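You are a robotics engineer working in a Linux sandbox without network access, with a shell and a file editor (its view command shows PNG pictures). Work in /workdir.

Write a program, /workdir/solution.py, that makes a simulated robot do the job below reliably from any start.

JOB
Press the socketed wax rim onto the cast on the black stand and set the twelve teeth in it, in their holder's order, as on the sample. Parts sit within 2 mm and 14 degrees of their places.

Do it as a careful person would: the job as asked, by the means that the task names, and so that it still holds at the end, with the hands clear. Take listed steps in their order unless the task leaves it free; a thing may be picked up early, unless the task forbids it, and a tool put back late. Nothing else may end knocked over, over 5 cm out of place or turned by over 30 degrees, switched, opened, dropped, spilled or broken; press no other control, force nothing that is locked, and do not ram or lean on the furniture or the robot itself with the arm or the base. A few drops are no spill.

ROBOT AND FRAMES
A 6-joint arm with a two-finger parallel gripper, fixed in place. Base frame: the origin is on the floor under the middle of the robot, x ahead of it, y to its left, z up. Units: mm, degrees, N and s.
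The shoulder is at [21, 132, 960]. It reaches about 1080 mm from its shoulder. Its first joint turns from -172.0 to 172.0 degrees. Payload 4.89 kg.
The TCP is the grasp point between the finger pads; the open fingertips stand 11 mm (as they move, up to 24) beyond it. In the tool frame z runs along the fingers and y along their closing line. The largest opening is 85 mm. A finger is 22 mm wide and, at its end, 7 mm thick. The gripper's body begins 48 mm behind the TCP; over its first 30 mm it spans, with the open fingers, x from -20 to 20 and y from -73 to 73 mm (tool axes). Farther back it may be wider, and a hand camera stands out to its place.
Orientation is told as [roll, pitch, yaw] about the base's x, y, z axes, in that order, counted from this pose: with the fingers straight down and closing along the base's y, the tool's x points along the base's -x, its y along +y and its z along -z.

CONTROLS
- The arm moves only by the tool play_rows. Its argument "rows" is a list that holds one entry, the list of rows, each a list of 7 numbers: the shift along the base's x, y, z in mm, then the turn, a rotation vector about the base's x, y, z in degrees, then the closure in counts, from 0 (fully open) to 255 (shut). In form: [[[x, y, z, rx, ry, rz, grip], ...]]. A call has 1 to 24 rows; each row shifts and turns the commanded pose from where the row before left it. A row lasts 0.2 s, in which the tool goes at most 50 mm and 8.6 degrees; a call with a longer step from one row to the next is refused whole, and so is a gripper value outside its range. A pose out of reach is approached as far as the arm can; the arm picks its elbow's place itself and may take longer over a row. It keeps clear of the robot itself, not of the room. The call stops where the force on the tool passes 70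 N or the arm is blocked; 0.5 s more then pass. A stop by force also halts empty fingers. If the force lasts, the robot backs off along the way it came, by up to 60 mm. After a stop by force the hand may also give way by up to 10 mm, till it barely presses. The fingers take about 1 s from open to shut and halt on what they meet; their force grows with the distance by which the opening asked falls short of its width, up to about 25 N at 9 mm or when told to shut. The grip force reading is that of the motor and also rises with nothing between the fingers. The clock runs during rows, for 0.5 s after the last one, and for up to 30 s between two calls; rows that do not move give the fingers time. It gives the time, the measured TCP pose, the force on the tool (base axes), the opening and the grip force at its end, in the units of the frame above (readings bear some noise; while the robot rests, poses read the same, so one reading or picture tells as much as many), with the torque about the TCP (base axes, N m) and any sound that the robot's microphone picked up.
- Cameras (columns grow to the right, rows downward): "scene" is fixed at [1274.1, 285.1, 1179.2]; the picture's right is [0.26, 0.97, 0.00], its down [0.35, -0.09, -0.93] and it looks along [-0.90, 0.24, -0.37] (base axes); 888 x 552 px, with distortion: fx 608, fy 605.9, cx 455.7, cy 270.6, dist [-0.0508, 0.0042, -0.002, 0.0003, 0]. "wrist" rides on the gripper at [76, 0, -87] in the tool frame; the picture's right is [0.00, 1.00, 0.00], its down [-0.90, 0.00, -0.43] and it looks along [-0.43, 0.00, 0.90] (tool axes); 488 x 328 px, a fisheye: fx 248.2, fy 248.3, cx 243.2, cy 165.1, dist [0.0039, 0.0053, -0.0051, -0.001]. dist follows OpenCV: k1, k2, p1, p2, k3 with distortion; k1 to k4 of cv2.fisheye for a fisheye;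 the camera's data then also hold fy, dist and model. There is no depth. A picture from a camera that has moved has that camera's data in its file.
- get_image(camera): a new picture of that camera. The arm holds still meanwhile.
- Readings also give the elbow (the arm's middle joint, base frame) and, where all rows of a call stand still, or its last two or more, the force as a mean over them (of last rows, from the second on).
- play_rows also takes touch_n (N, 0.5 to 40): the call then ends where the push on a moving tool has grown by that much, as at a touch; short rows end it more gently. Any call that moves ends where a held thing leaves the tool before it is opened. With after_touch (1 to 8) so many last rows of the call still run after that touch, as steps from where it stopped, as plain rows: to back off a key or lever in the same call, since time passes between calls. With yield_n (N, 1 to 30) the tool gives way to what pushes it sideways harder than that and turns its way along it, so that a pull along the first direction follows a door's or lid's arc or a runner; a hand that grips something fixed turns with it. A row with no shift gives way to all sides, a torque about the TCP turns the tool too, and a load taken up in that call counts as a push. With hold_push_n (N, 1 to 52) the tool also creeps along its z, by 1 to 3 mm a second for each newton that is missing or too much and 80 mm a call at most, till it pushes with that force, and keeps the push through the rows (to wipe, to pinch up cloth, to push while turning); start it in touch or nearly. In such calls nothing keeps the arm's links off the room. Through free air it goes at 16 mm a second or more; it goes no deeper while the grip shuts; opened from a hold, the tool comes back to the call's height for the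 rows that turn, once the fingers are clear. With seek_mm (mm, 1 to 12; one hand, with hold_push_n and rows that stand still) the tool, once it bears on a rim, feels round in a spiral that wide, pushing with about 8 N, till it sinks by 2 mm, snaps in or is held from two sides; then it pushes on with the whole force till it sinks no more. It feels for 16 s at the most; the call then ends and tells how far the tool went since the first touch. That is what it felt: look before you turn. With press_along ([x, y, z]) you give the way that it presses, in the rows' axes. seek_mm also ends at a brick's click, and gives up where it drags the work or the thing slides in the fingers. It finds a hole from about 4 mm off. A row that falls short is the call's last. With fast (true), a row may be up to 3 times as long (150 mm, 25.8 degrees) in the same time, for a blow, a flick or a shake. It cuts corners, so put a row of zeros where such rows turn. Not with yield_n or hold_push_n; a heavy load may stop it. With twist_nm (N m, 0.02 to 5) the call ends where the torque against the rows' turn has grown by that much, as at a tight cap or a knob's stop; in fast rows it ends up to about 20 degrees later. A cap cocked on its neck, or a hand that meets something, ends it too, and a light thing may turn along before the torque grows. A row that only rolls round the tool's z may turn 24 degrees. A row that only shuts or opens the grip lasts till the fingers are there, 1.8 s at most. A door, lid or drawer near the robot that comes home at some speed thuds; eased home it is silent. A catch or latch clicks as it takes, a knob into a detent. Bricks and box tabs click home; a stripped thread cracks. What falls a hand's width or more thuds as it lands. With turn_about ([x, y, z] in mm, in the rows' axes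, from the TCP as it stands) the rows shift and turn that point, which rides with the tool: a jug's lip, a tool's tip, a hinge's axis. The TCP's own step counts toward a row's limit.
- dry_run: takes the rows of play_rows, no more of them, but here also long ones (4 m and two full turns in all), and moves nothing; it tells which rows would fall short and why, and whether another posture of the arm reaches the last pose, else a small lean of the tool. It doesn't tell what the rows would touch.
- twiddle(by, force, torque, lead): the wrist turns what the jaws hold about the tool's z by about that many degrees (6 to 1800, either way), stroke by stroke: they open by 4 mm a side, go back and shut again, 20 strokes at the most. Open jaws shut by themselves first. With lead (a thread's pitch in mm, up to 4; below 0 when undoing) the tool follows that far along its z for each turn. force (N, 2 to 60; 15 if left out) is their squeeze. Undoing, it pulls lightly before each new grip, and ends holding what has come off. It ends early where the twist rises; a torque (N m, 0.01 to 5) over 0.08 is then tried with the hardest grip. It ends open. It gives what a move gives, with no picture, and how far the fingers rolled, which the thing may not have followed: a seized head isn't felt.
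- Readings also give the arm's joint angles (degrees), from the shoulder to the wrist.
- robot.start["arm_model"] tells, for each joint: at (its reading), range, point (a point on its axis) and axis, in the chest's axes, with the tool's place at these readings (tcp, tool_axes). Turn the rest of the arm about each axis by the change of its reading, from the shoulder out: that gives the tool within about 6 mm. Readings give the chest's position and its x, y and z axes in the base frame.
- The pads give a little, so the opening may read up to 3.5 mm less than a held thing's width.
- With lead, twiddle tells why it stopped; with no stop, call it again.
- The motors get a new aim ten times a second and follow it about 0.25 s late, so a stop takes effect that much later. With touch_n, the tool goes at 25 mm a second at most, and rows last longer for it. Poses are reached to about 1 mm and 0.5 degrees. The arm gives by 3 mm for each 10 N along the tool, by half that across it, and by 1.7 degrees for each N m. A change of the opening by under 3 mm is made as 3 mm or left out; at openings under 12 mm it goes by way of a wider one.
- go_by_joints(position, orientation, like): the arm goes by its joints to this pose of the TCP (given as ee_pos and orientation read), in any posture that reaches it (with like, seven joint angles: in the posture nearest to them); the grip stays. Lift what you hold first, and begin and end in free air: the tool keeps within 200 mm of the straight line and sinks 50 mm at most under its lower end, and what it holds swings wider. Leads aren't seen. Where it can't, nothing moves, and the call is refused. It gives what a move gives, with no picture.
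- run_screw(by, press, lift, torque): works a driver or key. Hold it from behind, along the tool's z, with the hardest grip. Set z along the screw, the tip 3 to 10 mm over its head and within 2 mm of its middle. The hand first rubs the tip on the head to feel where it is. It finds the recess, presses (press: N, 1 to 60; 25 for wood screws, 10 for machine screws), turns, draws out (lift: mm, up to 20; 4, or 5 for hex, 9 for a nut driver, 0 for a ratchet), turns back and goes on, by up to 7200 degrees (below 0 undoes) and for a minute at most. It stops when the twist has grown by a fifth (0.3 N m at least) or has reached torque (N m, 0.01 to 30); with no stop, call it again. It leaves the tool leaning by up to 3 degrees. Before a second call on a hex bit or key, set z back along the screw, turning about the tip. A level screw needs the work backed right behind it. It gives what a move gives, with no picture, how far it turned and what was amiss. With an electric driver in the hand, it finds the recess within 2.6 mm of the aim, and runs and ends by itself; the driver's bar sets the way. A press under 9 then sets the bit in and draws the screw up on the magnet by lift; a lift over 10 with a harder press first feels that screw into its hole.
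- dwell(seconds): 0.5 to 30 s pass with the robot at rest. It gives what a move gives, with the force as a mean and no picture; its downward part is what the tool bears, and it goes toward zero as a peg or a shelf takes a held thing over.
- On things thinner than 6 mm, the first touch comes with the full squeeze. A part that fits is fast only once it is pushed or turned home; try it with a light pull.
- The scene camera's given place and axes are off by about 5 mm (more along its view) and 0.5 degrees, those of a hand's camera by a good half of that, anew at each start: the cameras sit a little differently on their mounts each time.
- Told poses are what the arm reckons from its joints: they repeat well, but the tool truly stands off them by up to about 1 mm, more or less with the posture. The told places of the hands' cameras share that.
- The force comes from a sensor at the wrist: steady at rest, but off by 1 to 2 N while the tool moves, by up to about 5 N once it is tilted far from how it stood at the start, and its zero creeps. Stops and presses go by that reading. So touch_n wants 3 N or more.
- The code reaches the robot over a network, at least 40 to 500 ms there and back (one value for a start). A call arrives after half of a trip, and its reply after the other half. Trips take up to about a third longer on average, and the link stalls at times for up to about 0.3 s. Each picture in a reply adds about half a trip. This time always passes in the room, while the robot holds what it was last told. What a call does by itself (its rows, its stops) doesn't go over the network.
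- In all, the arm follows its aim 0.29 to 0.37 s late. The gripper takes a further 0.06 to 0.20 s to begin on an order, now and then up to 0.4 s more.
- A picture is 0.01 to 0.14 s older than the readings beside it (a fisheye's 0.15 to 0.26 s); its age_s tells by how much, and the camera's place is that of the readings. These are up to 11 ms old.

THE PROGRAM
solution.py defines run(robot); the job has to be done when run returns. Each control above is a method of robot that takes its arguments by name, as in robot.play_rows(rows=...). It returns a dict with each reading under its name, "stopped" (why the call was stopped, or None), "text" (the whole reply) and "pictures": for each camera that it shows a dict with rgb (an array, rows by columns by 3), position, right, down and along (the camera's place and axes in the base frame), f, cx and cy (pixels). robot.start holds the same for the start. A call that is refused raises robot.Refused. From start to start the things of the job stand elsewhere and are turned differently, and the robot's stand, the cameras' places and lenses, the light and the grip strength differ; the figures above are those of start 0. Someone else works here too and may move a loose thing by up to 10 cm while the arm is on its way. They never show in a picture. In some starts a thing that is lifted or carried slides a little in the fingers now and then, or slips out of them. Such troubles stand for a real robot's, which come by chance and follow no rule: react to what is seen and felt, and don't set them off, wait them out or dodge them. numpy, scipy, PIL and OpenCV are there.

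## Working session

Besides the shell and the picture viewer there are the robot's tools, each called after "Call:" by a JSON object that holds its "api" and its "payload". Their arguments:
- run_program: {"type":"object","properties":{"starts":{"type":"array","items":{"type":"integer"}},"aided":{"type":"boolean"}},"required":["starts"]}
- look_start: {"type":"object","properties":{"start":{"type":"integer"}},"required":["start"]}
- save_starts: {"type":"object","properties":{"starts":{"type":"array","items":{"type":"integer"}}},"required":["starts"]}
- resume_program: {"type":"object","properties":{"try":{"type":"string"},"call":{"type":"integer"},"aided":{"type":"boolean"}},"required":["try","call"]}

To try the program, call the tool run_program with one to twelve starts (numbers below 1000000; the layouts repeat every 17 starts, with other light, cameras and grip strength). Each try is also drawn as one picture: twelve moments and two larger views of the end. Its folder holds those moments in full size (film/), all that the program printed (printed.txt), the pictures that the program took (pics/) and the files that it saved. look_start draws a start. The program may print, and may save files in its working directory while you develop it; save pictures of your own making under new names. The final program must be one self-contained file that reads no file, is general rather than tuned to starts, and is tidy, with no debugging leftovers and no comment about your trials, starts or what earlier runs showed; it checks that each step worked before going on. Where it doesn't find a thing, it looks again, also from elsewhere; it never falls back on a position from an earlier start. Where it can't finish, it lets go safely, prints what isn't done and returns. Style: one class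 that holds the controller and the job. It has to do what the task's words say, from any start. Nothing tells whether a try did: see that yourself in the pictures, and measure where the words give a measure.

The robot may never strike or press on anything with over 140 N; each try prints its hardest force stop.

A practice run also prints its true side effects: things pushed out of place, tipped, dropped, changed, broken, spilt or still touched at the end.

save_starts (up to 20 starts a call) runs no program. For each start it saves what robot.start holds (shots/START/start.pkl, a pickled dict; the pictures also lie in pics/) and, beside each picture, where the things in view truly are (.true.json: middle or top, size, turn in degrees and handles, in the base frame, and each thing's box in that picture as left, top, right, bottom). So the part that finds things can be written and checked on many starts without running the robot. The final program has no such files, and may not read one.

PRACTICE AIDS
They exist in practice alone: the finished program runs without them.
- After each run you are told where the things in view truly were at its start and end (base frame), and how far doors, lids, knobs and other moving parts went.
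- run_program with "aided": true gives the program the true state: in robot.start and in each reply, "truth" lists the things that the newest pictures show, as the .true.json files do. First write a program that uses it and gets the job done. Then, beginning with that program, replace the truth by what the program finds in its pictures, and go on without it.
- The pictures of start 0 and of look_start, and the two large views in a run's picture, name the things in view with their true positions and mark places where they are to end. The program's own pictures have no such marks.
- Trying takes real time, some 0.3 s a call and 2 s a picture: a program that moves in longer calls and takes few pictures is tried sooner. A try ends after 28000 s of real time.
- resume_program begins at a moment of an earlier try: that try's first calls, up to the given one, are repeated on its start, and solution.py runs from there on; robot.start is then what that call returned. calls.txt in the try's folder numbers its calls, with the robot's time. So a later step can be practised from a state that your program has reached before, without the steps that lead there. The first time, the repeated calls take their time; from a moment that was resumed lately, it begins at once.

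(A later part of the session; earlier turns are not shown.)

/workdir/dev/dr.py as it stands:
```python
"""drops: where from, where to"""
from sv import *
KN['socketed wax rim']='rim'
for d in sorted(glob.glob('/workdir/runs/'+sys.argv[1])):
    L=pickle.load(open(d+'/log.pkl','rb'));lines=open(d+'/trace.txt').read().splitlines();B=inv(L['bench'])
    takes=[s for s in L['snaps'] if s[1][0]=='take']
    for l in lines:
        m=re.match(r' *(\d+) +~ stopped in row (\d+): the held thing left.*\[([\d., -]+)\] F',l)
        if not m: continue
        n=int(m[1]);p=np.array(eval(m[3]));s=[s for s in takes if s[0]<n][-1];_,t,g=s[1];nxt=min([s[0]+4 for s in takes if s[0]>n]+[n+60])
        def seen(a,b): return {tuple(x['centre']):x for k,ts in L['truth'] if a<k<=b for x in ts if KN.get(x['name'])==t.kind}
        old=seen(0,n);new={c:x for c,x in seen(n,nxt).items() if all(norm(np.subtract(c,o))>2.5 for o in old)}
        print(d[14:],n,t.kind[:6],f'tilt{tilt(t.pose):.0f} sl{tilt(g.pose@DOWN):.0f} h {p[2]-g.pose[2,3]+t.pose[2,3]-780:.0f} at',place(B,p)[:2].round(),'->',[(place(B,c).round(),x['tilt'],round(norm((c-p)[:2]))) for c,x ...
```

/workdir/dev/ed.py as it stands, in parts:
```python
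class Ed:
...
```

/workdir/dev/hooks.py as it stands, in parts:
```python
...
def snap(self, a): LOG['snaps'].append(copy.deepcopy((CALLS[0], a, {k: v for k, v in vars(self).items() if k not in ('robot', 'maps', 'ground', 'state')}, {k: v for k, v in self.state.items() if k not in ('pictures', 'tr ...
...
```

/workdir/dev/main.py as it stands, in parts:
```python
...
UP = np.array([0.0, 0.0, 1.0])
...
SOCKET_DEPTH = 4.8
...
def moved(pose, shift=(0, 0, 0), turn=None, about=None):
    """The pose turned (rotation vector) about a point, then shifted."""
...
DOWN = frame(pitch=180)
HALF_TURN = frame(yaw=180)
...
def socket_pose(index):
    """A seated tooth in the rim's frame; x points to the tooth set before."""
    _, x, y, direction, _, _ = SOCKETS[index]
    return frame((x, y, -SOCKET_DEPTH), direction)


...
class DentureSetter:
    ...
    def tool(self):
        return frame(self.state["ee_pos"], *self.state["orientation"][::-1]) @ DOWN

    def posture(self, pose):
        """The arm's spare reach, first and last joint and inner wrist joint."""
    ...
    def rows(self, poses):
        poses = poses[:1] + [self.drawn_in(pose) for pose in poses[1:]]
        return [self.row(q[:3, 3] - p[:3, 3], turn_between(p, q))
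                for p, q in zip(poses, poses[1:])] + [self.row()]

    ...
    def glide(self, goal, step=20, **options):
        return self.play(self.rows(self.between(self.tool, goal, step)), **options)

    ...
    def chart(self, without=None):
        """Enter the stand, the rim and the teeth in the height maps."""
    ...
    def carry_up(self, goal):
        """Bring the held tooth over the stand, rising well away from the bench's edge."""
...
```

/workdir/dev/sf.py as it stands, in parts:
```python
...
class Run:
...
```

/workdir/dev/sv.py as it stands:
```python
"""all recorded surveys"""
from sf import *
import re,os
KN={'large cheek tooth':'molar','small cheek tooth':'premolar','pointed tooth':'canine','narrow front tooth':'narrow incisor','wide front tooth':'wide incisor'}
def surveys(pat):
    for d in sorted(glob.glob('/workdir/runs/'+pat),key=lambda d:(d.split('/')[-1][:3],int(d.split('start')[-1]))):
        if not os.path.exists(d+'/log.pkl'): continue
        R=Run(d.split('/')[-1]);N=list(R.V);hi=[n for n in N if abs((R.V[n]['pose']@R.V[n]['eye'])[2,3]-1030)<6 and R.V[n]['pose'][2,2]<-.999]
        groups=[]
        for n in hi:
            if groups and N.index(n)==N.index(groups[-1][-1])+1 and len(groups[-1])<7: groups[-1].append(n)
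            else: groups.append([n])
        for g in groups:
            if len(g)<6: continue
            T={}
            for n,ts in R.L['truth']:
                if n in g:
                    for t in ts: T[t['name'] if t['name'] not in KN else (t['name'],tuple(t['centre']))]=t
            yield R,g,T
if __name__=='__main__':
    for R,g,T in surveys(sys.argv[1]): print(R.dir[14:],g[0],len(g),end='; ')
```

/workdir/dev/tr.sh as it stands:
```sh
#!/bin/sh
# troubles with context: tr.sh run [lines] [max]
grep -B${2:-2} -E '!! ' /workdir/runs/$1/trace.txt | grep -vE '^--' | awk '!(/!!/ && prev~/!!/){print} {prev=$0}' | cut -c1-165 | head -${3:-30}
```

Call:
{"api": "run_program", "payload": {"starts": [4,2,7,12,13,15,16], "aided": true}}

```text
start 4: the program ran to its end; ended at 1851 s after 939 calls; force stops 0; side effects: none; picture: runs/025_start4/film.png
truly, at the start (base frame, mm): cast stand middle [599.0, 506.0, 809.0], turned -47.0 degrees; large cheek tooth middle [508.0, 539.0, 787.0], turned 144.0 degrees; small cheek tooth middle [503.0, 643.0, 787.0], turned 40.0 degrees; small cheek tooth middle [540.0, 680.0, 787.0], turned 71.0 degrees; pointed tooth middle [788.0, 456.0, 788.0], turned 69.0 degrees; wide front tooth middle [502.0, 571.0, 788.0], turned -19.0 degrees; wide front tooth middle [543.0, 573.0, 788.0], turned 89.0 degrees; pointed tooth middle [455.0, 603.0, 788.0], turned 145.0 degrees; small cheek tooth middle [792.0, 548.0, 787.0], turned 60.0 degrees; small cheek tooth middle [608.0, 626.0, 783.0], turned 123.0 degrees; large cheek tooth middle [806.0, 436.0, 787.0], turned 66.0 degrees; socketed wax rim middle [408.0, 644.0, 788.0], turned -49.0 degrees
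truly, at the end (base frame, mm): cast stand middle [599.0, 506.0, 809.0], turned -47.0 degrees; large cheek tooth middle [592.0, 532.0, 847.0], turned 53.0 degrees; small cheek tooth middle [609.0, 490.0, 847.0], turned -154.0 degrees; small cheek tooth middle [616.0, 493.0, 847.0], turned 28.0 degrees; pointed tooth middle [580.0, 510.0, 849.0], turned -106.0 degrees; narrow front tooth middle [579.0, 502.0, 848.0], turned 85.0 degrees; wide front tooth middle [586.0, 487.0, 848.0], turned -23.0 degrees; wide front tooth middle [579.0, 494.0, 848.0], turned 108.0 degrees; narrow front tooth middle [594.0, 486.0, 848.0], turned -180.0 degrees; pointed tooth middle [602.0, 487.0, 849.0], turned 15.0 degrees; small cheek tooth middle [583.0, 517.0, 847.0], turned 64.0 degrees; small cheek tooth middle [586.0, 524.0, 847.0], turned -122.0 degrees; large cheek tooth middle [624.0, 497.0, 847.0], turned 33.0 degrees; socketed wax rim middle [597.0, 504.0, 838.0], turned -47.0 degrees; tooth holder middle [693.0, 584.0, 786.0], turned -44.0 degrees; sample denture middle [710.0, 400.0, 803.0], turned -49.0 degrees
truly, parts that move: curing box door turns from 0 (shut) to 115 (open) degrees: 0 at the start, 0 to 0 on the way, 0 at the end; start button slides from 0 (shut) to 3 (open) mm: -0 at the start, -0 to -0 on the way, -0 at the end; top drawer slides from 0 (shut) to 320 (open) mm: 0 at the start, 0 to 0 on the way, 0 at the end; kitchen scale tare button slides from 0 (shut) to 2 (open) mm: -0 at the start, -0 to -0 on the way, -0 at the end; lathe switch turns from 0 (shut) to 44 (open) degrees: -0 at the start, -0 to -0 on the way, -0 at the end; middle drawer slides from 0 (shut) to 320 (open) mm: 0 at the start, 0 to 0 on the way, 0 at the end
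Trouble: the arm did not get to its goal.
Trouble: the wide incisor slipped out of the fingers.
Trouble: the wide incisor slipped out of the fingers.
Trouble: the wide incisor slipped out of the fingers.
The rim and all teeth are set.
calls 939 clock 1851.0 cpu 53

start 2: the program ran to its end; ended at 1434 s after 794 calls; force stops 0; side effects: none; picture: runs/025_start2/film.png
truly, at the start (base frame, mm): cast stand middle [626.0, 423.0, 809.0], turned -148.0 degrees; large cheek tooth middle [746.0, 387.0, 787.0], turned 8.0 degrees; small cheek tooth middle [632.0, 560.0, 787.0], turned -170.0 degrees; small cheek tooth middle [784.0, 309.0, 787.0], turned -76.0 degrees; pointed tooth middle [945.0, 298.0, 788.0], turned 124.0 degrees; narrow front tooth middle [580.0, 367.0, 783.0], turned 69.0 degrees; wide front tooth middle [719.0, 303.0, 788.0], turned 130.0 degrees; wide front tooth middle [664.0, 345.0, 788.0], turned 165.0 degrees; narrow front tooth middle [766.0, 360.0, 787.0], turned 97.0 degrees; pointed tooth middle [688.0, 299.0, 788.0], turned 41.0 degrees; small cheek tooth middle [666.0, 556.0, 787.0], turned -110.0 degrees; small cheek tooth middle [733.0, 257.0, 787.0], turned -150.0 degrees; large cheek tooth middle [698.0, 365.0, 787.0], turned 10.0 degrees; socketed wax rim middle [558.0, 544.0, 788.0], turned 127.0 degrees
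truly, at the end (base frame, mm): cast stand middle [626.0, 423.0, 809.0], turned -148.0 degrees; large cheek tooth middle [653.0, 425.0, 847.0], turned 131.0 degrees; small cheek tooth middle [641.0, 436.0, 847.0], turned 142.0 degrees; small cheek tooth middle [610.0, 409.0, 847.0], turned -74.0 degrees; pointed tooth middle [634.0, 441.0, 849.0], turned 151.0 degrees; narrow front tooth middle [627.0, 444.0, 848.0], turned 164.0 degrees; wide front tooth middle [611.0, 440.0, 848.0], turned 55.0 degrees; wide front tooth middle [619.0, 445.0, 848.0], turned 6.0 degrees; narrow front tooth middle [608.0, 432.0, 848.0], turned 80.0 degrees; pointed tooth middle [607.0, 424.0, 849.0], turned -83.0 degrees; small cheek tooth middle [608.0, 416.0, 847.0], turned -80.0 degrees; small cheek tooth middle [647.0, 431.0, 847.0], turned -43.0 degrees; large cheek tooth middle [613.0, 400.0, 847.0], turned 111.0 degrees; socketed wax rim middle [625.0, 425.0, 838.0], turned -148.0 degrees; tooth holder middle [792.0, 410.0, 786.0], turned -45.0 degrees; sample denture middle [817.0, 223.0, 803.0], turned -49.0 degrees
truly, parts that move: kitchen scale tare button slides from 0 (shut) to 2 (open) mm: -0 at the start, -0 to -0 on the way, -0 at the end
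Trouble: the canine slipped out of the fingers.
The rim and all teeth are set.
calls 794 clock 1434.0 cpu 34

start 7: the program ran to its end; ended at 1692 s after 931 calls; force stops 0; side effects: none; picture: runs/025_start7/film.png
truly, at the start (base frame, mm): cast stand middle [707.0, 369.0, 809.0], turned 64.0 degrees; large cheek tooth middle [627.0, 447.0, 787.0], turned -37.0 degrees; wide front tooth middle [553.0, 464.0, 783.0], turned -29.0 degrees; socketed wax rim middle [555.0, 624.0, 788.0], turned 23.0 degrees
truly, at the end (base frame, mm): cast stand middle [707.0, 369.0, 809.0], turned 64.0 degrees; large cheek tooth middle [706.0, 396.0, 847.0], turned -33.0 degrees; small cheek tooth middle [695.0, 352.0, 847.0], turned -9.0 degrees; small cheek tooth middle [702.0, 351.0, 847.0], turned 176.0 degrees; pointed tooth middle [710.0, 351.0, 849.0], turned -175.0 degrees; narrow front tooth middle [718.0, 352.0, 848.0], turned 15.0 degrees; wide front tooth middle [726.0, 356.0, 848.0], turned -140.0 degrees; wide front tooth middle [730.0, 364.0, 848.0], turned -91.0 degrees; narrow front tooth middle [728.0, 372.0, 848.0], turned 113.0 degrees; pointed tooth middle [724.0, 379.0, 849.0], turned 125.0 degrees; small cheek tooth middle [713.0, 391.0, 847.0], turned 139.0 degrees; small cheek tooth middle [719.0, 385.0, 847.0], turned -47.0 degrees; large cheek tooth middle [686.0, 354.0, 847.0], turned 164.0 degrees; socketed wax rim middle [710.0, 368.0, 838.0], turned 64.0 degrees; tooth holder middle [792.0, 481.0, 786.0], turned -45.0 degrees; sample denture middle [817.0, 294.0, 803.0], turned -49.0 degrees
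truly, parts that move: curing box door turns from 0 (shut) to 115 (open) degrees: 0 at the start, 0 to 0 on the way, 0 at the end; top drawer slides from 0 (shut) to 320 (open) mm: 0 at the start, 0 to 0 on the way, 0 at the end; tooth box lid turns from 0 (shut) to 170 (open) degrees: -0 at the start, -0 to -0 on the way, -0 at the end; kitchen scale tare button slides from 0 (shut) to 2 (open) mm: -0 at the start, -0 to -0 on the way, -0 at the end; tooth box lid turns from 0 (shut) to 170 (open) degrees: -0 at the start, -0 to -0 on the way, -0 at the end; tooth box lid turns from 0 (shut) to 170 (open) degrees: -0 at the start, -0 to -0 on the way, -0 at the end; tooth box lid turns from 0 (shut) to 170 (open) degrees: -0 at the start, -0 to -0 on the way, -0 at the end; start button slides from 0 (shut) to 3 (open) mm: -0 at the start, -0 to -0 on the way, -0 at the end
Trouble: the canine slipped out of the fingers.
Trouble: the molar slipped out of the fingers.
The rim and all teeth are set.
calls 931 clock 1691.9 cpu 44

start 12: the program ran to its end; ended at 1347 s after 640 calls; force stops 0; side effects: none; picture: runs/025_start12/film.png
truly, at the start (base frame, mm): cast stand middle [480.0, 408.0, 809.0], turned -42.0 degrees; large cheek tooth middle [340.0, 460.0, 787.0], turned 122.0 degrees; small cheek tooth middle [412.0, 375.0, 787.0], turned -155.0 degrees; small cheek tooth middle [360.0, 534.0, 787.0], turned 157.0 degrees; pointed tooth middle [388.0, 655.0, 788.0], turned 153.0 degrees; narrow front tooth middle [530.0, 373.0, 783.0], turned -118.0 degrees; wide front tooth middle [319.0, 488.0, 788.0], turned -21.0 degrees; wide front tooth middle [377.0, 606.0, 788.0], turned -105.0 degrees; narrow front tooth middle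 [343.0, 586.0, 787.0], turned -175.0 degrees; pointed tooth middle [459.0, 652.0, 788.0], turned 57.0 degrees; small cheek tooth middle [479.0, 311.0, 787.0], turned -94.0 degrees; small cheek tooth middle [566.0, 428.0, 787.0], turned 118.0 degrees; large cheek tooth middle [453.0, 517.0, 787.0], turned 75.0 degrees; socketed wax rim middle [395.0, 484.0, 788.0], turned -47.0 degrees
truly, at the end (base frame, mm): cast stand middle [480.0, 408.0, 809.0], turned -42.0 degrees; large cheek tooth middle [471.0, 434.0, 847.0], turned -121.0 degrees; small cheek tooth middle [464.0, 419.0, 847.0], turned -112.0 degrees; small cheek tooth middle [498.0, 397.0, 847.0], turned -147.0 degrees; pointed tooth middle [485.0, 390.0, 849.0], turned 18.0 degrees; narrow front tooth middle [460.0, 403.0, 848.0], turned -91.0 degrees; wide front tooth middle [461.0, 395.0, 848.0], turned -67.0 degrees; wide front tooth middle [469.0, 389.0, 848.0], turned -17.0 degrees; narrow front tooth middle [477.0, 388.0, 848.0], turned -175.0 degrees; pointed tooth middle [461.0, 411.0, 849.0], turned 79.0 degrees; small cheek tooth middle [492.0, 393.0, 847.0], turned 26.0 degrees; small cheek tooth middle [467.0, 426.0, 847.0], turned 63.0 degrees; large cheek tooth middle [506.0, 402.0, 847.0], turned -142.0 degrees; socketed wax rim middle [478.0, 407.0, 838.0], turned -42.0 degrees; tooth holder middle [580.0, 481.0, 786.0], turned -45.0 degrees; sample denture middle [605.0, 293.0, 803.0], turned -49.0 degrees
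truly, parts that move: kitchen scale tare button slides from 0 (shut) to 2 (open) mm: -0 at the start, -0 to -0 on the way, -0 at the end
The rim and all teeth are set.
calls 640 clock 1347.2 cpu 26

start 13: the program ran to its end; ended at 1529 s after 847 calls; force stops 0; side effects: none; picture: runs/025_start13/film.png
truly, at the start (base frame, mm): cast stand middle [636.0, 235.0, 809.0], turned -7.0 degrees; large cheek tooth middle [474.0, 442.0, 787.0], turned 143.0 degrees; small cheek tooth middle [822.0, 194.0, 787.0], turned 138.0 degrees; small cheek tooth middle [525.0, 295.0, 787.0], turned -140.0 degrees; pointed tooth middle [559.0, 438.0, 788.0], turned -31.0 degrees; narrow front tooth middle [778.0, 235.0, 783.0], turned 140.0 degrees; wide front tooth middle [791.0, 328.0, 788.0], turned 123.0 degrees; wide front tooth middle [735.0, 249.0, 788.0], turned 32.0 degrees; pointed tooth middle [449.0, 412.0, 788.0], turned -116.0 degrees; small cheek tooth middle [626.0, 474.0, 787.0], turned 4.0 degrees; small cheek tooth middle [677.0, 319.0, 787.0], turned -134.0 degrees; large cheek tooth middle [592.0, 348.0, 787.0], turned -58.0 degrees; socketed wax rim middle [529.0, 376.0, 788.0], turned 44.0 degrees
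truly, at the end (base frame, mm): cast stand middle [636.0, 235.0, 809.0], turned -7.0 degrees; large cheek tooth middle [661.0, 245.0, 847.0], turned -107.0 degrees; small cheek tooth middle [615.0, 241.0, 847.0], turned 98.0 degrees; small cheek tooth middle [617.0, 234.0, 847.0], turned -76.0 degrees; pointed tooth middle [650.0, 222.0, 849.0], turned 54.0 degrees; narrow front tooth middle [623.0, 219.0, 848.0], turned 124.0 degrees; wide front tooth middle [629.0, 213.0, 848.0], turned 148.0 degrees; wide front tooth middle [638.0, 212.0, 848.0], turned 18.0 degrees; narrow front tooth middle [645.0, 216.0, 848.0], turned 42.0 degrees; pointed tooth middle [619.0, 226.0, 849.0], turned 111.0 degrees; small cheek tooth middle [655.0, 229.0, 847.0], turned 62.0 degrees; small cheek tooth middle [658.0, 236.0, 847.0], turned -110.0 degrees; large cheek tooth middle [615.0, 250.0, 847.0], turned -85.0 degrees; socketed wax rim middle [636.0, 232.0, 838.0], turned -7.0 degrees; tooth holder middle [721.0, 340.0, 786.0], turned -45.0 degrees; sample denture middle [746.0, 152.0, 803.0], turned -49.0 degrees
truly, parts that move: kitchen scale tare button slides from 0 (shut) to 2 (open) mm: -0 at the start, -0 to -0 on the way, -0 at the end; curing box door turns from 0 (shut) to 115 (open) degrees: 0 at the start, 0 to 0 on the way, 0 at the end; start button slides from 0 (shut) to 3 (open) mm: -0 at the start, -0 to -0 on the way, -0 at the end
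Trouble: the premolar slipped out of the fingers.
The rim and all teeth are set.
calls 847 clock 1529.0 cpu 32

start 15: the program ran to its end; ended at 1511 s after 753 calls; force stops 0; side effects: none; picture: runs/025_start15/film.png
truly, at the start (base frame, mm): cast stand middle [485.0, 494.0, 809.0], turned 43.0 degrees; large cheek tooth middle [532.0, 346.0, 787.0], turned -142.0 degrees; small cheek tooth middle [495.0, 707.0, 787.0], turned 113.0 degrees; small cheek tooth middle [517.0, 419.0, 787.0], turned 128.0 degrees; pointed tooth middle [499.0, 388.0, 788.0], turned -116.0 degrees; narrow front tooth middle [737.0, 341.0, 783.0], turned 68.0 degrees; wide front tooth middle [786.0, 393.0, 788.0], turned -61.0 degrees; wide front tooth middle [533.0, 438.0, 788.0], turned -113.0 degrees; narrow front tooth middle [723.0, 387.0, 787.0], turned 162.0 degrees; pointed tooth middle [441.0, 596.0, 788.0], turned 68.0 degrees; small cheek tooth middle [441.0, 656.0, 787.0], turned -94.0 degrees; small cheek tooth middle [587.0, 413.0, 787.0], turned 56.0 degrees; large cheek tooth middle [564.0, 469.0, 787.0], turned -135.0 degrees; socketed wax rim middle [347.0, 579.0, 788.0], turned 179.0 degrees; tooth holder middle [615.0, 516.0, 786.0], turned -45.0 degrees; tall snuffing thimble middle [559.0, 686.0, 797.0], turned -45.0 degrees
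truly, at the end (base frame, mm): cast stand middle [485.0, 494.0, 809.0], turned 43.0 degrees; large cheek tooth middle [459.0, 488.0, 847.0], turned 141.0 degrees; small cheek tooth middle [473.0, 479.0, 847.0], turned -28.0 degrees; small cheek tooth middle [467.0, 482.0, 847.0], turned 146.0 degrees; pointed tooth middle [481.0, 475.0, 849.0], turned -21.0 degrees; narrow front tooth middle [488.0, 473.0, 848.0], turned 173.0 degrees; wide front tooth middle [504.0, 480.0, 848.0], turned -115.0 degrees; wide front tooth middle [496.0, 474.0, 848.0], turned 17.0 degrees; narrow front tooth middle [505.0, 488.0, 848.0], turned -91.0 degrees; pointed tooth middle [504.0, 496.0, 849.0], turned -78.0 degrees; small cheek tooth middle [502.0, 504.0, 847.0], turned -70.0 degrees; small cheek tooth middle [499.0, 511.0, 847.0], turned -68.0 degrees; large cheek tooth middle [494.0, 519.0, 847.0], turned 120.0 degrees; socketed wax rim middle [487.0, 492.0, 838.0], turned 41.0 degrees; tooth holder middle [615.0, 516.0, 786.0], turned -45.0 degrees; sample denture middle [640.0, 329.0, 803.0], turned -49.0 degrees
truly, parts that move: kitchen scale tare button slides from 0 (shut) to 2 (open) mm: -0 at the start, -0 to -0 on the way, -0 at the end
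Trouble: the narrow incisor slipped out of the fingers.
The rim and all teeth are set.
calls 753 clock 1510.5 cpu 35

start 16: the program ran to its end; ended at 1251 s after 606 calls; force stops 0; side effects: none; picture: runs/025_start16/film.png
truly, at the start (base frame, mm): cast stand middle [659.0, 385.0, 809.0], turned -42.0 degrees; large cheek tooth middle [526.0, 460.0, 787.0], turned -130.0 degrees; wide front tooth middle [569.0, 630.0, 788.0], turned 43.0 degrees; small cheek tooth middle [515.0, 410.0, 787.0], turned 35.0 degrees; large cheek tooth middle [600.0, 464.0, 787.0], turned -22.0 degrees; socketed wax rim middle [517.0, 561.0, 788.0], turned -81.0 degrees; sample denture middle [746.0, 294.0, 803.0], turned -49.0 degrees
truly, at the end (base frame, mm): cast stand middle [659.0, 385.0, 809.0], turned -42.0 degrees; large cheek tooth middle [650.0, 410.0, 847.0], turned -122.0 degrees; small cheek tooth middle [671.0, 370.0, 847.0], turned 28.0 degrees; small cheek tooth middle [678.0, 373.0, 847.0], turned -146.0 degrees; pointed tooth middle [664.0, 366.0, 849.0], turned 20.0 degrees; narrow front tooth middle [639.0, 380.0, 848.0], turned 89.0 degrees; wide front tooth middle [648.0, 365.0, 848.0], turned -19.0 degrees; wide front tooth middle [641.0, 371.0, 848.0], turned 114.0 degrees; narrow front tooth middle [656.0, 364.0, 848.0], turned 7.0 degrees; pointed tooth middle [640.0, 387.0, 849.0], turned 77.0 degrees; small cheek tooth middle [643.0, 395.0, 847.0], turned -113.0 degrees; small cheek tooth middle [646.0, 402.0, 847.0], turned 63.0 degrees; large cheek tooth middle [685.0, 379.0, 847.0], turned 38.0 degrees; socketed wax rim middle [657.0, 383.0, 838.0], turned -42.0 degrees; tooth holder middle [721.0, 481.0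, 786.0], turned -45.0 degrees; sample denture middle [746.0, 294.0, 803.0], turned -49.0 degrees
truly, parts that move: curing box door turns from 0 (shut) to 115 (open) degrees: 0 at the start, 0 to 0 on the way, 0 at the end; top drawer slides from 0 (shut) to 320 (open) mm: 0 at the start, 0 to 0 on the way, 0 at the end; tooth box lid turns from 0 (shut) to 170 (open) degrees: -0 at the start, -0 to -0 on the way, -0 at the end; kitchen scale tare button slides from 0 (shut) to 2 (open) mm: -0 at the start, -0 to -0 on the way, -0 at the end; start button slides from 0 (shut) to 3 (open) mm: -0 at the start, -0 to -0 on the way, -0 at the end; rag wheel turns from 0 (shut) to 360 (open) degrees: 0 at the start, 0 to 0 on the way, 0 at the end; lathe switch turns from 0 (shut) to 44 (open) degrees: -0 at the start, -0 to -0 on the way, -0 at the end; tooth box lid turns from 0 (shut) to 170 (open) degrees: -0 at the start, -0 to -0 on the way, -0 at the end
The rim and all teeth are set.
calls 606 clock 1250.9 cpu 26
```

View /workdir/runs/025_start15/film.png

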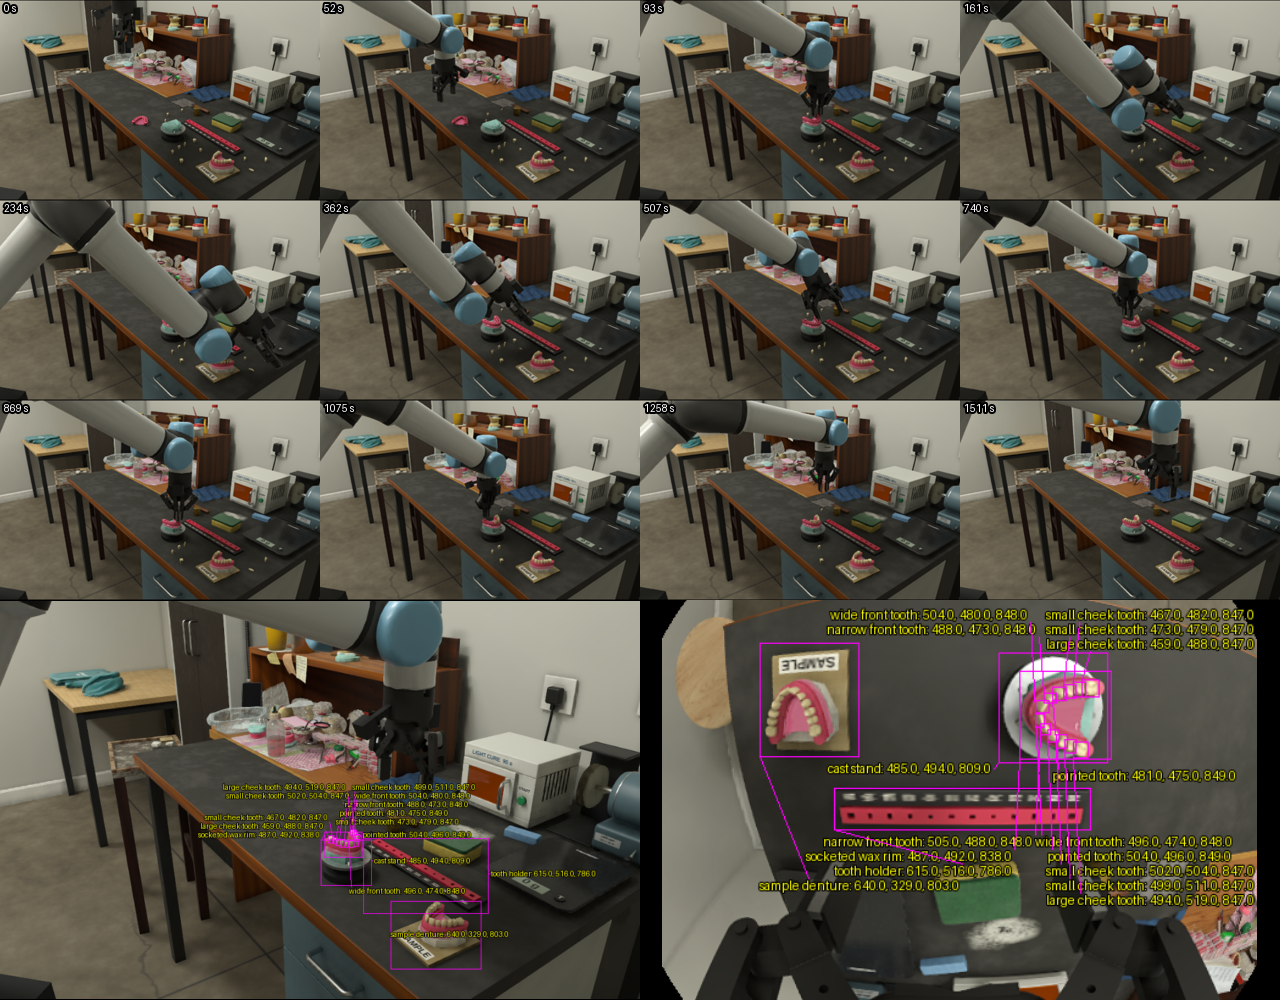

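```bash
cd /workdir/dev && for s in 4 2 7 13 15; do echo == $s; ./tr.sh 025_start$s 3 24; done; python dr.py '025*'
```

```text
== 4
 322   fit#40 <canine [788.6  455.93 798.85] yaw -111.1 tilt 0.7> (v322) misfit 0.29 d [ 0.06  0.07 -0.08] [ 0.1  0.4 -0. ] 
 322   fit#41 <canine [788.52 455.74 798.53] yaw -111.1 tilt 0.8> (v322) misfit 0.29 d [-0.02 -0.12 -0.4 ] [-0.4  0.5 -0. ] 
 322  insert [ 15.68 -11.47  -4.8 ] yaw -119.0 tilt 0.0
 324   !! the arm did not get to its goal
 453     ~ stopped in row 12: the held thing left the tool; the command  [609.6, 612.9, 831.9] F [0.2, 0.4, -0.9] w 3.2 0.1
 453   let_go
 454      ~   [609.7, 612.8, 831.7] F [0.6, 0.6, -0.8] w 6.4 0.1
 455   !! the wide incisor slipped out of the fingers
 524     ~ stopped in row 3: the held thing left the tool; the commande  [558.5, 594.0, 832.6] F [-1.5, 0.7, -2.9] w 6.7 0.2
 524   let_go
 525      ~   [558.5, 594.0, 832.5] F [-1.4, 0.5, -3.0] w 10.9 0.1
 526   !! the wide incisor slipped out of the fingers
 571      ~ stopped in row 13: the held thing left the tool; the command  [568.8, 663.3, 809.5] F [-1.2, 0.2, -1.5] w 6.7 0.0
 571    let_go
 572       ~   [568.8, 663.3, 809.6] F [-1.1, 0.2, -1.4] w 10.9 0.1
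 573    !! the wide incisor slipped out of the fingers
== 2
 362     ~ stopped in row 12: the held thing left the tool; the command ['heard: thud'] [717.5, 357.0, 832.8] F [-1.2, -1.2, -0.2] w 6.0 0.0
 362   let_go
 363      ~   [717.5, 357.0, 832.7] F [-1.5, -0.9, -0.2] w 10.0 0.0
 364   !! the canine slipped out of the fingers
== 7
 288     ~ stopped in row 13: the held thing left the tool; the command  [782.7, 443.2, 835.0] F [0.9, 0.3, 0.2] w 4.0 0.1
 288   let_go
 289      ~   [782.8, 443.1, 835.1] F [1.1, 0.4, 0.1] w 7.9 0.0
 290   !! the canine slipped out of the fingers
 842     ~ stopped in row 8: the held thing left the tool; the commande  [653.7, 541.3, 830.9] F [-0.2, 0.3, 0.6] w 7.6 0.1
 842   let_go
 843      ~   [653.7, 541.2, 831.0] F [-0.4, 0.6, 0.9] w 11.5 0.1
 844   !! the molar slipped out of the fingers
== 13
 658     ~ stopped in row 10: the held thing left the tool; the command ['heard: thud'] [684.2, 298.0, 897.6] F [0.5, 0.7, -0.4] w 6.8 0.2
 658   let_go
 659      ~   [684.2, 298.0, 897.6] F [0.1, 0.7, -0.4] w 10.9 0.1
 660   !! the premolar slipped out of the fingers
== 15
 303     ~ stopped in row 5: the held thing left the tool; the commande  [709.5, 394.6, 850.8] F [0.5, -0.5, -0.5] w 3.1 0.0
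 303   let_go
 304      ~   [709.5, 394.8, 850.8] F [0.7, -0.6, -0.7] w 6.5 0.0
 305   !! the narrow incisor slipped out of the fingers
025_start12 69 rim tilt0 sl0 h 70 at [ -20. -124.] -> []
025_start13 65 rim tilt0 sl0 h 69 at [  10. -138.] -> []
025_start13 658 premol tilt0 sl0 h 88 at [  0. -61.] -> [(array([-151.,  -38.,    4.]), 82, 153)]
025_start15 303 narrow tilt0 sl0 h 41 at [148. -31.] -> [(array([195., -43.,   3.]), 84, 48)]
025_start2 65 rim tilt0 sl0 h 70 at [-124. -113.] -> []
025_start2 362 canine tilt0 sl0 h 23 at [-14. -94.] -> [(array([  -2., -113.,    3.]), 93, 22)]
025_start4 453 wide i tilt0 sl0 h 22 at [-73. -36.] -> [(array([-85., -71.,   3.]), 104, 37)]
025_start4 524 wide i tilt103 sl56 h 34 at [-96. -86.] -> [(array([-118.,  -40.,    3.]), 104, 51)]
025_start4 571 wide i tilt103 sl62 h 13 at [-137.  -29.] -> [(array([-99., -16.,  11.]), 96, 40)]
025_start7 66 rim tilt0 sl0 h 70 at [  20. -144.] -> []
025_start7 288 canine tilt0 sl0 h 26 at [ 23. -39.] -> [(array([ 34., -40.,   4.]), 81, 12)]
025_start7 842 molar tilt0 sl0 h 21 at [-138.  -60.] -> [(array([-104.,  -59.,    5.]), 80, 34)]
```

```bash
cd /workdir && ls runs/025_start4; sed -n '320,330p' runs/025_start4/calls.txt | cut -c1-400; grep -n -A25 '^ 322  insert' runs/025_start4/trace.txt | cut -c1-200
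```

```text
calls.txt
film
film.png
log.pkl
pics
printed.txt
solution.py
trace.txt
320 639.0 s play_rows
321 640.8 s play_rows
322 641.0 s get_image
323 646.8 s play_rows
324 650.8 s play_rows
325 656.3 s play_rows
326 656.5 s get_image
327 660.4 s play_rows
328 660.6 s get_image
329 665.3 s play_rows
330 665.5 s get_image
190: 322  insert [ 15.68 -11.47  -4.8 ] yaw -119.0 tilt 0.0
191- 324   !! the arm did not get to its goal
192- 324  !! the arm did not get to its goal
193- 324 take_stock 0
194- 338  measure <rim [595.77 504.25 845.28] yaw -44.9 tilt 0.0> 3
195- 344   fit#42 <rim [598.94 506.37 845.09] yaw -46.8 tilt 0.0> (v340,v342,v344) misfit 0.16 d [ 0.07 -0.1  -0.01] [ 0.  -0.   0.1] 
196- 344 put_aside
197- 344  set_down [516.85 671.63 779.78] yaw 149.5 tilt 0.0
198- 346   feel_down 22
199- 347      ~ stopped in row 15: the force on the tool changed by as much   [509.4, 676.2, 810.7] F [0.4, 0.7, 0.4] w 7.7 29.3
200- 347    -> True
201- 347   let_go 6
202- 348      ~   [509.4, 676.2, 810.7] F [0.5, 0.9, -0.2] w 13.1 0.1
203- 349 set_tooth 3
204- 349  check_socket 3
205- 354   fit#43 <rim [598.9  506.34 845.1 ] yaw -46.7 tilt 0.0> (v352,v354) misfit 0.19 d [-0.04 -0.03  0.01] [-0. -0.  0.] 
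206- 354   fit#44 <canine [600.81 486.04 842.19] yaw 13.5 tilt 1.7> (v352,v354) misfit 0.81 d [-0.5  -1.02  1.89] [-1.6 -0.5 -0.8] 
207- 354  sort_teeth
208- 354   inspect <None [690.91 675.14 784.48] yaw 0.0 tilt 0.0>
209- 361    recognise (v357,v359,v361) [690.91 675.14 792.48]
210- 361     -> ()
211- 363    recognise (v357,v359,v361,v363) [690.91 675.14 792.48]
212- 363     -> ()
213- 363   inspect <None [752.56 622.5  783.12] yaw 0.0 tilt 0.0>
214- 370    recognise (v366,v368,v370) [752.56 622.5  791.12]
215- 370     -> ()
```

```bash
cd /workdir/dev && cat sv.py; cat t9.py; ls
```

```text
"""all recorded surveys"""
from sf import *
import re,os
KN={'large cheek tooth':'molar','small cheek tooth':'premolar','pointed tooth':'canine','narrow front tooth':'narrow incisor','wide front tooth':'wide incisor'}
def surveys(pat):
    for d in sorted(glob.glob('/workdir/runs/'+pat),key=lambda d:(d.split('/')[-1][:3],int(d.split('start')[-1]))):
        if not os.path.exists(d+'/log.pkl'): continue
        R=Run(d.split('/')[-1]);N=list(R.V);hi=[n for n in N if abs((R.V[n]['pose']@R.V[n]['eye'])[2,3]-1030)<6 and R.V[n]['pose'][2,2]<-.999]
        groups=[]
        for n in hi:
            if groups and N.index(n)==N.index(groups[-1][-1])+1 and len(groups[-1])<7: groups[-1].append(n)
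            else: groups.append([n])
        for g in groups:
            if len(g)<6: continue
            T={}
            for n,ts in R.L['truth']:
                if n in g:
                    for t in ts: T[t['name'] if t['name'] not in KN else (t['name'],tuple(t['centre']))]=t
            yield R,g,T
if __name__=='__main__':
    for R,g,T in surveys(sys.argv[1]): print(R.dir[14:],g[0],len(g),end='; ')
"""planner dry run on recorded scenes"""
from sv import *
import time
def play(D,verbose=True):
    out=[]
    for index in range(12):
        for k in range(6):
            t=time.time()
            try: p=D.choose(index)
            except RuntimeError as e:
                out.append(f'{index}:!!{e}');bad=[x for x in D.loose if x.kind==SOCKETS[index][0]];out.append(str([((D.cells(D.middle(x))-MAP).round(),round(tilt(x.pose))) for x in bad]));break
            D.chart(without=p.tooth)
            if p.inserts:
                if p.cost>0: out.append(f'{index}:set{p.cost:.1f}')
                D.seated[index]=p.goal;D.forget(p.tooth);break
            q=p.goal@inv(p.tooth.pose)@p.grasp.pose
            out.append(f"{index}:{'raise' if p.cost<40 else 'move'}{p.cost%20:.1f}(sl{tilt(p.grasp.pose@DOWN):.0f}/{tilt(q@DOWN):.0f} at{(D.cells(p.goal[:3,3])-MAP).round().astype(int)} room{D.room(q,p.grasp.opening,D.maps[1]):.1f} {time.time()-t:.0f}s)")
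            p.tooth.pose=p.goal
    return out
def scene(s):
    R=Run(f'01[78]_start{s}');n,a=R.snap(-1);D=R.D;e=D.eye;w=D.white;g=list(R.V)[1:8];V=[R.view(n) for n in g];D.eye=e;r=D.rim;D.rim_laid=False;D.rim=D.spot_rim(V);D.map_ground(V);D.rim=r;D.R=R;D.V=V;return D
if __name__=='__main__':
  for s in range(17):
    if s not in (5,6,10): print(s,*play(scene(s)),flush=True)
ba1.py
ba2.py
ba3.py
ba4.py
base.py
dr.py
e1.py
e2.py
e3.py
e4.py
e5.py
e6.py
e7.py
e8.py
e9.py
ed.py
fake.py
g1.py
g2.py
g3.py
g4.py
gr.py
hooks.py
hv.py
iv.py
lay.py
main.py
main_c3.bak
main_c4.bak
main_c5.bak
mk.sh
o1.py
o2.py
sf.py
sh.pkl
stop1.py
sv.py
t0.py
t1.py
t10.py
t11.py
t2.py
t3.py
t4.py
t5.py
t6.py
t7.py
t8.py
t9.py
tr.sh
util.py
vis.py
x1.py
x2.py
```

```bash
cd /workdir/dev && cat sf.py fake.py | head -80
```

```text
"""show fits: sf.py run i j k ..."""
from main import *
import pickle,sys,glob
np.set_printoptions(suppress=True,precision=2,linewidth=170)
class Run:
    def __init__(s,name):
        s.dir=sorted(glob.glob(f'/workdir/runs/{name}'+('' if 'start' in name else '*')))[-1];s.L=pickle.load(open(s.dir+'/log.pkl','rb'))
        s.D=DentureSetter(SimpleNamespace(start=s.L['start']));s.V={v['n']:v for v in s.L['views']};s.D.bench=s.L['bench'];s.D.ground=s.L['ground'].astype(np.float32)
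    def rgb(s,n):
        F=sorted(glob.glob(f'{s.dir}/pics/*_wrist.png'),key=lambda f:int(f.split('/')[-1].split('_')[0]));return cv2.imread(F[list(s.V).index(n)-len(s.V)])[:,:,::-1]
    def view(s,n):
        v=s.V[n];s.D.white=v['white'];s.D.eye=v['eye'];w=s.D.develop(s.rgb(n).astype(np.float32),v['pose'],v['opening']);w.n=n;return w
    def setup(s,i):
        f=s.L['fits'][i];V=[s.view(n) for n in f['views']];D=s.D;D.eye=f['eye'];D.rim=SimpleNamespace(kind='rim',pose=f['rim']);D.rim_fast=f['fast']
        if 'others' in f:
            D.seated={};D.held=None
            for k,p in f['others']:
                ok=[g for g in s.L['fits'][:i] if np.allclose(g['pose'],p) and len(g['views'])==2]
                if not ok: D.held=SimpleNamespace(kind=k,pose=p);continue
                q=inv(ok[0]['rim'])@p;D.seated[int(np.argmin([norm(q[:2,3]-socket_pose(j)[:2,3]) for j in range(12)]))]=q
        else: D.seated,D.held=f['seated'],f['held']
        return f,V
    def snap(s,i):
        import copy
        n,a,d,st=copy.deepcopy(s.L['snaps'][i]);vars(s.D).update(d);s.D.state=st;return n,a
    def draw(s,v,things,size=320,half=None,label=''):
        U=[s.D.outline(k,p,v)[1] for k,p in things];u=U[0];c=(u.min(0)+u.max(0))/2;half=half or max(32,np.ptp(u,axis=0).max()*.6);k=size/2/half
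        M=np.array([[k,0,size/2-k*c[0]],[0,k,size/2-k*c[1]]]);im=cv2.warpAffine(s.rgb(v.n)[:,:,::-1].copy(),M,(size,size),flags=cv2.INTER_CUBIC)
        for u,col in zip(U,[(255,60,0),(0,255,0),(0,255,255)]):
            for p in (u-c)*k+size/2: cv2.circle(im,tuple(np.round(p).astype(int)),0 if len(u)>500 else 1,col,-1)
        cv2.putText(im,f'{label} v{v.n}',(2,12),0,.45,(0,255,255));return im
def sheet(ims,w=5,name='a'):
    ims=ims+[ims[0]*0]*(-len(ims)%w);cv2.imwrite(f'/workdir/v/{name}.png',np.vstack([np.hstack(ims[i:i+w]) for i in range(0,len(ims),w)]))
if __name__=='__main__':
    R=Run(sys.argv[1]);ims=[]
    if sys.argv[2]=='v': sheet([R.rgb(int(n))[:,:,::-1] for n in sys.argv[3:]],3);sys.exit()
    for i in sys.argv[2:]:
        f,V=R.setup(int(i));ims+=[R.draw(v,[(f['kind'],f['pose'])],label=f"#{i} {f['misfit']:.2f}") for v in V]
    sheet(ims)
import pickle,json,sys,runpy,numpy as np
s=int(sys.argv[1])
class F:
    start=pickle.load(open(f'/workdir/shots/{s}/start.pkl','rb'))
    start['truth']=json.load(open(f'/workdir/shots/{s}/pics/000_scene.true.json'))['things']
    def play_rows(s,**k): return s.start
    def get_image(s,**k): return s.start
runpy.run_path('/workdir/solution.py')['run'](F())
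```

```bash
cd /workdir/dev && cat > t12.py <<'E'
from sv import *
R=Run('025_start4');D=R.D
i=[k for k,s in enumerate(R.L['snaps']) if s[0]==324][0]
n,a=R.snap(i);st=dict(D.state);print(n,a,st['ee_pos'],st['orientation'],st['stopped'],st['joint angles']);print(st['text'][:900])
v=R.V[322];pose=v['pose']
def setp(p):
    e=Rotation.from_matrix((p@DOWN)[:3,:3]).as_euler('xyz',degrees=True)
    D.state=dict(D.state,ee_pos=list(p[:3,3]),orientation=list(e),stopped=None)
setp(pose);D.held.pose=D.tool@D.hold;D.chart()
class Ideal:
    def play_rows(s,rows,**k):
        p=D.tool
        for r in rows[0]: p=moved(p,r[:3],np.array(r[3:6]))
        setp(p);a=D.posture(p);print(len(rows[0]),p[:3,3],np.round(D.state['orientation'],1),round(a.last),round(a.spare));return D.state
D.robot=Ideal()
print(pose[:3,3],D.posture(pose).last)
goal=socket_pose(3)@HALF_TURN;hover=moved(goal,(SOCKET_DEPTH+2)*UP)
D.carry_up(moved(D.rim.pose@hover@inv(D.hold),13*UP))
E
python t12.py
```

```text
324 ('take_stock', 0) [651.8, 566.8, 837.4] [0.4, -0.1, -166.0] None [34.5, 53.4, 0.0, 56.6, 109.8, 90.3, -159.6]
clock: 650.8
ee_pos: [651.8, 566.8, 837.4]
orientation: [0.4, -0.1, -166.0]
ft_force: [0.9, 0.3, -0.9]
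moment: [-0.04, 0.12, -0.01]
grip_width: 7.7
finger_force: 29.5
joint angles: [34.5, 53.4, 0.0, 56.6, 109.8, 90.3, -159.6]
elbow: [336.9, 199.0, 1213.0]
joints allow a turn about the tool's z of: [330.0, -10.0]
chest position: [0.0, 0.1, 960.0]
chest axes: [[1.0, 0.0, 0.0], [0.0, 1.0, 0.0], [0.0, 0.0, 1.0]]
[785.5 447.9 829.7] 134.01003212543944
24 [705.31 517.35 833.17] [-0.2  0.5 70.4] -41 87
16 [650.63 564.7  835.54] [   0.5   -0.3 -165.8] -160 96
18 [593.05 485.19 897.16] [   0.5   -0.3 -165.8] -162 178
2 [593.05 485.19 891.06] [   0.5   -0.3 -165.8] -162 179
```

```bash
cd /workdir/dev && cat ed.py && cat > e10.py <<'E'
from ed import *
with Ed() as e:
    e.r("""                if end[2, 3] > goal[2, 3] + 1:
                    self.glide(goal, touch_n=5)
""","""                if norm(goal[:3, 3] - self.tool[:3, 3]) > 2:
                    self.glide(goal, touch_n=5)
""")
E
python e10.py; cat x2.py | head -40; grep -n "check_socket" -A3 /workdir/runs/025_start12/trace.txt | cut -c1-170 | tail -24
```

```text
class Ed:
    def __init__(s): s.s=open('/workdir/dev/main.py').read()
    def r(s,a,b):
        assert s.s.count(a)==1,(s.s.count(a),a); s.s=s.s.replace(a,b)
    def f(s,name,new):
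        import re
        m=re.search(r'^( *)(@\w+.*\n *)?def '+name+r'\(',s.s,re.M); ind=m.group(1)
        e=re.compile(r'\n\n+(?= {0,%d}\S)'%len(ind)).search(s.s,m.end())
        s.s=s.s[:m.start()]+new.strip('\n')+s.s[e.start():] if new else s.s[:m.start()]+s.s[e.end():]
    def __enter__(s): return s
    def __exit__(s,t,*a):
        if t is None: compile(s.s,'m','exec'); open('/workdir/dev/main.py','w').write(s.s)
KN={'large cheek tooth':'molar','small cheek tooth':'premolar','pointed tooth':'canine','narrow front tooth':'narrow incisor','wide front tooth':'wide incisor'}
def raw(self, rows, **k):
    for i in range(0, len(rows), 24):
        self.state = self.robot.play_rows(rows=[rows[i:i+24]], **k)
        if self.state['stopped']: return self.state['stopped'][:45]
def job(self):
    self.find_bench(); self.take_stock(0)
    T0 = {tuple(t['centre']): t for _, ts in LOG['truth'][-12:] for t in ts if t['name'] in KN and t['tilt'] < 10}
    for i, (c, t) in enumerate(T0.items()):
        tooth = min(self.loose, key=lambda t: norm(self.middle(t) - c))
        if norm(self.middle(tooth) - c) > 6: continue
        tooth.kind = KN[t['name']]; tooth.pose = frame((c[0], c[1], t['foot_top_z'][0] + self.bench[2, 3] - 780), t['yaw'])
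        mode = MODES[i % len(MODES)]; out = []
        try:
            for k in range(7):
                self.chart(without=tooth)
                G = [g for g in (self.grasp(tooth, heading(s * tooth.pose[:3, 1]), 8.3) for s in (1, -1)) if g]
                if not G: break
                g = min(G, key=lambda g: g.cost); rel = inv(tooth.pose) @ g.pose
                self.travel(moved(g.pose, 20 * UP), g.opening); self.confirm(tooth); goal = tooth.pose @ rel
                self.glide(goal, 3, touch_n=3)
                if mode < 2 and k == 0:
                    self.jaws(g.widths[0] - 4.2); w = self.state['grip_width']; self.jaws(w + 3)
                self.jaws(w - mode if mode < 2 else g.widths[0] - mode)
                out.append(f"{self.state['grip_width']}/{self.state['finger_force']:.0f}")
                hold = inv(self.tool) @ tooth.pose; a = self.tool; side = self.bench[:3, 1] * 12 * (1 if self.cells(c)[1] < MAP - 60 else -1)
                s = raw(self, [self.row(5 * UP)] * 4 + [self.row()]) or raw(self, [self.row(11.5 * UP)] * 6 + [self.row(side)] * 4 + [self.row(-side)] * 4 + [self.row()])
                v = self.look(); here = place(self.tool @ hold, 7.5 * UP)
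                up = [x for x in LOG['truth'][-1][1] if x['name'] == t['name'] and norm(x['centre'] - here) < 9]
                if s or not up:
                    out.append(f"SLIP {s} at {(self.cells(here) - MAP).round()} h{here[2]-787:.0f} w{self.state['grip_width']}")
                    old = {tuple(x['centre']) for _, ts in LOG['truth'][:-1] for x in ts}
                    self.travel(self.aim(np.r_[here[:2], 780], heading(self.bench[:3, 1]), 0, 90, 250)); self.look(); self.robot.get_image(camera='scene')
                    out += list({f"-> {(self.cells(x['centre']) - MAP).round()} z{x['centre'][2]} tilt{x['tilt']} d{norm((x['centre'] - here)[:2]):.0f} tool{((x['centre'] - here) @ a[:3,:2]).round()}" for _, ts in LOG['truth'][-3:] for x in ts if x['name'] == t['name'] and (tuple(x['centre']) not in old or norm((x['centre'] - here)[:2]) < 5)})
                    self.forget(tooth); break
                d = (up[0]['centre'] - here) @ self.tool[:3, :3]
                if up[0]['tilt'] > 4 or norm(d) > 2: out.append(f"slid{d.round()}t{up[0]['tilt']}")
                self.glide(moved(a, 8 * UP)); self.feel_down(8.5); self.let_go()
        except RuntimeError as e: out.append(repr(e)); self.forget(tooth)
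        print(tooth.kind[:6], mode, *out)
--
357: 501  check_socket 7
358- 505   fit#102 <rim [480.26 409.26 845.68] yaw -42.5 tilt 0.3> (v503,v505) misfit 0.32 d [-0.35  0.17 -0.  ] [-0. -0. -0.] 
359- 505   fit#103 <narrow incisor [459.76 403.51 841.12] yaw -91.7 tilt 1.4> (v503,v505) misfit 0.18 d [-0.09 -0.13  0.17] [ 0.6 -1.5 -0.8] 
360- 505 set_tooth 8
--
383: 526  check_socket 8
384- 530   fit#112 <rim [480.23 409.42 845.69] yaw -42.4 tilt 0.3> (v528,v530) misfit 0.31 d [-0.31  0.49 -0.  ] [-0.  -0.   0.2] 
385- 530   fit#113 <canine [461.04 411.37 841.08] yaw -103.1 tilt 1.4> (v528,v530) misfit 0.16 d [ 0.15 -0.18  0.12] [-1.5 -0.5  0.3] 
386- 530 set_tooth 9
--
412: 555  check_socket 9
413- 559   fit#125 <rim [480.39 409.37 845.69] yaw -42.5 tilt 0.2> (v557,v559) misfit 0.32 d [ 0.02  0.16 -0.  ] [-0.  0.  0.] 
414- 559   fit#126 <premolar [463.49 418.7  840.76] yaw -107.5 tilt 3.1> (v557,v559) misfit 0.22 d [ 0.   -0.45 -0.21] [-3.   1.1  4. ] 
415- 559 set_tooth 10
--
459: 608  check_socket 10
460- 612   fit#139 <rim [480.28 409.31 845.7 ] yaw -42.4 tilt 0.2> (v610,v612) misfit 0.34 d [ 0.04  0.11 -0.  ] [-0.   0.   0.2] 
461- 612   fit#140 <premolar [466.82 426.04 841.34] yaw -117.9 tilt 1.9> (v610,v612) misfit 0.13 d [0.31 0.04 0.37] [ 0.1 -2.1 -1.1] 
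462- 612 set_tooth 11
--
486: 635  check_socket 11
487- 639   fit#150 <rim [480.5  409.58 845.7 ] yaw -42.5 tilt 0.2> (v637,v639) misfit 0.39 d [ 0.04  0.38 -0.  ] [-0. -0. -0.] 
488- 639   fit#151 <molar [471.57 434.14 841.02] yaw -121.2 tilt 2.1> (v637,v639) misfit 0.19 d [ 0.21 -0.21  0.05] [-0.1 -2.3  1.1] 
```

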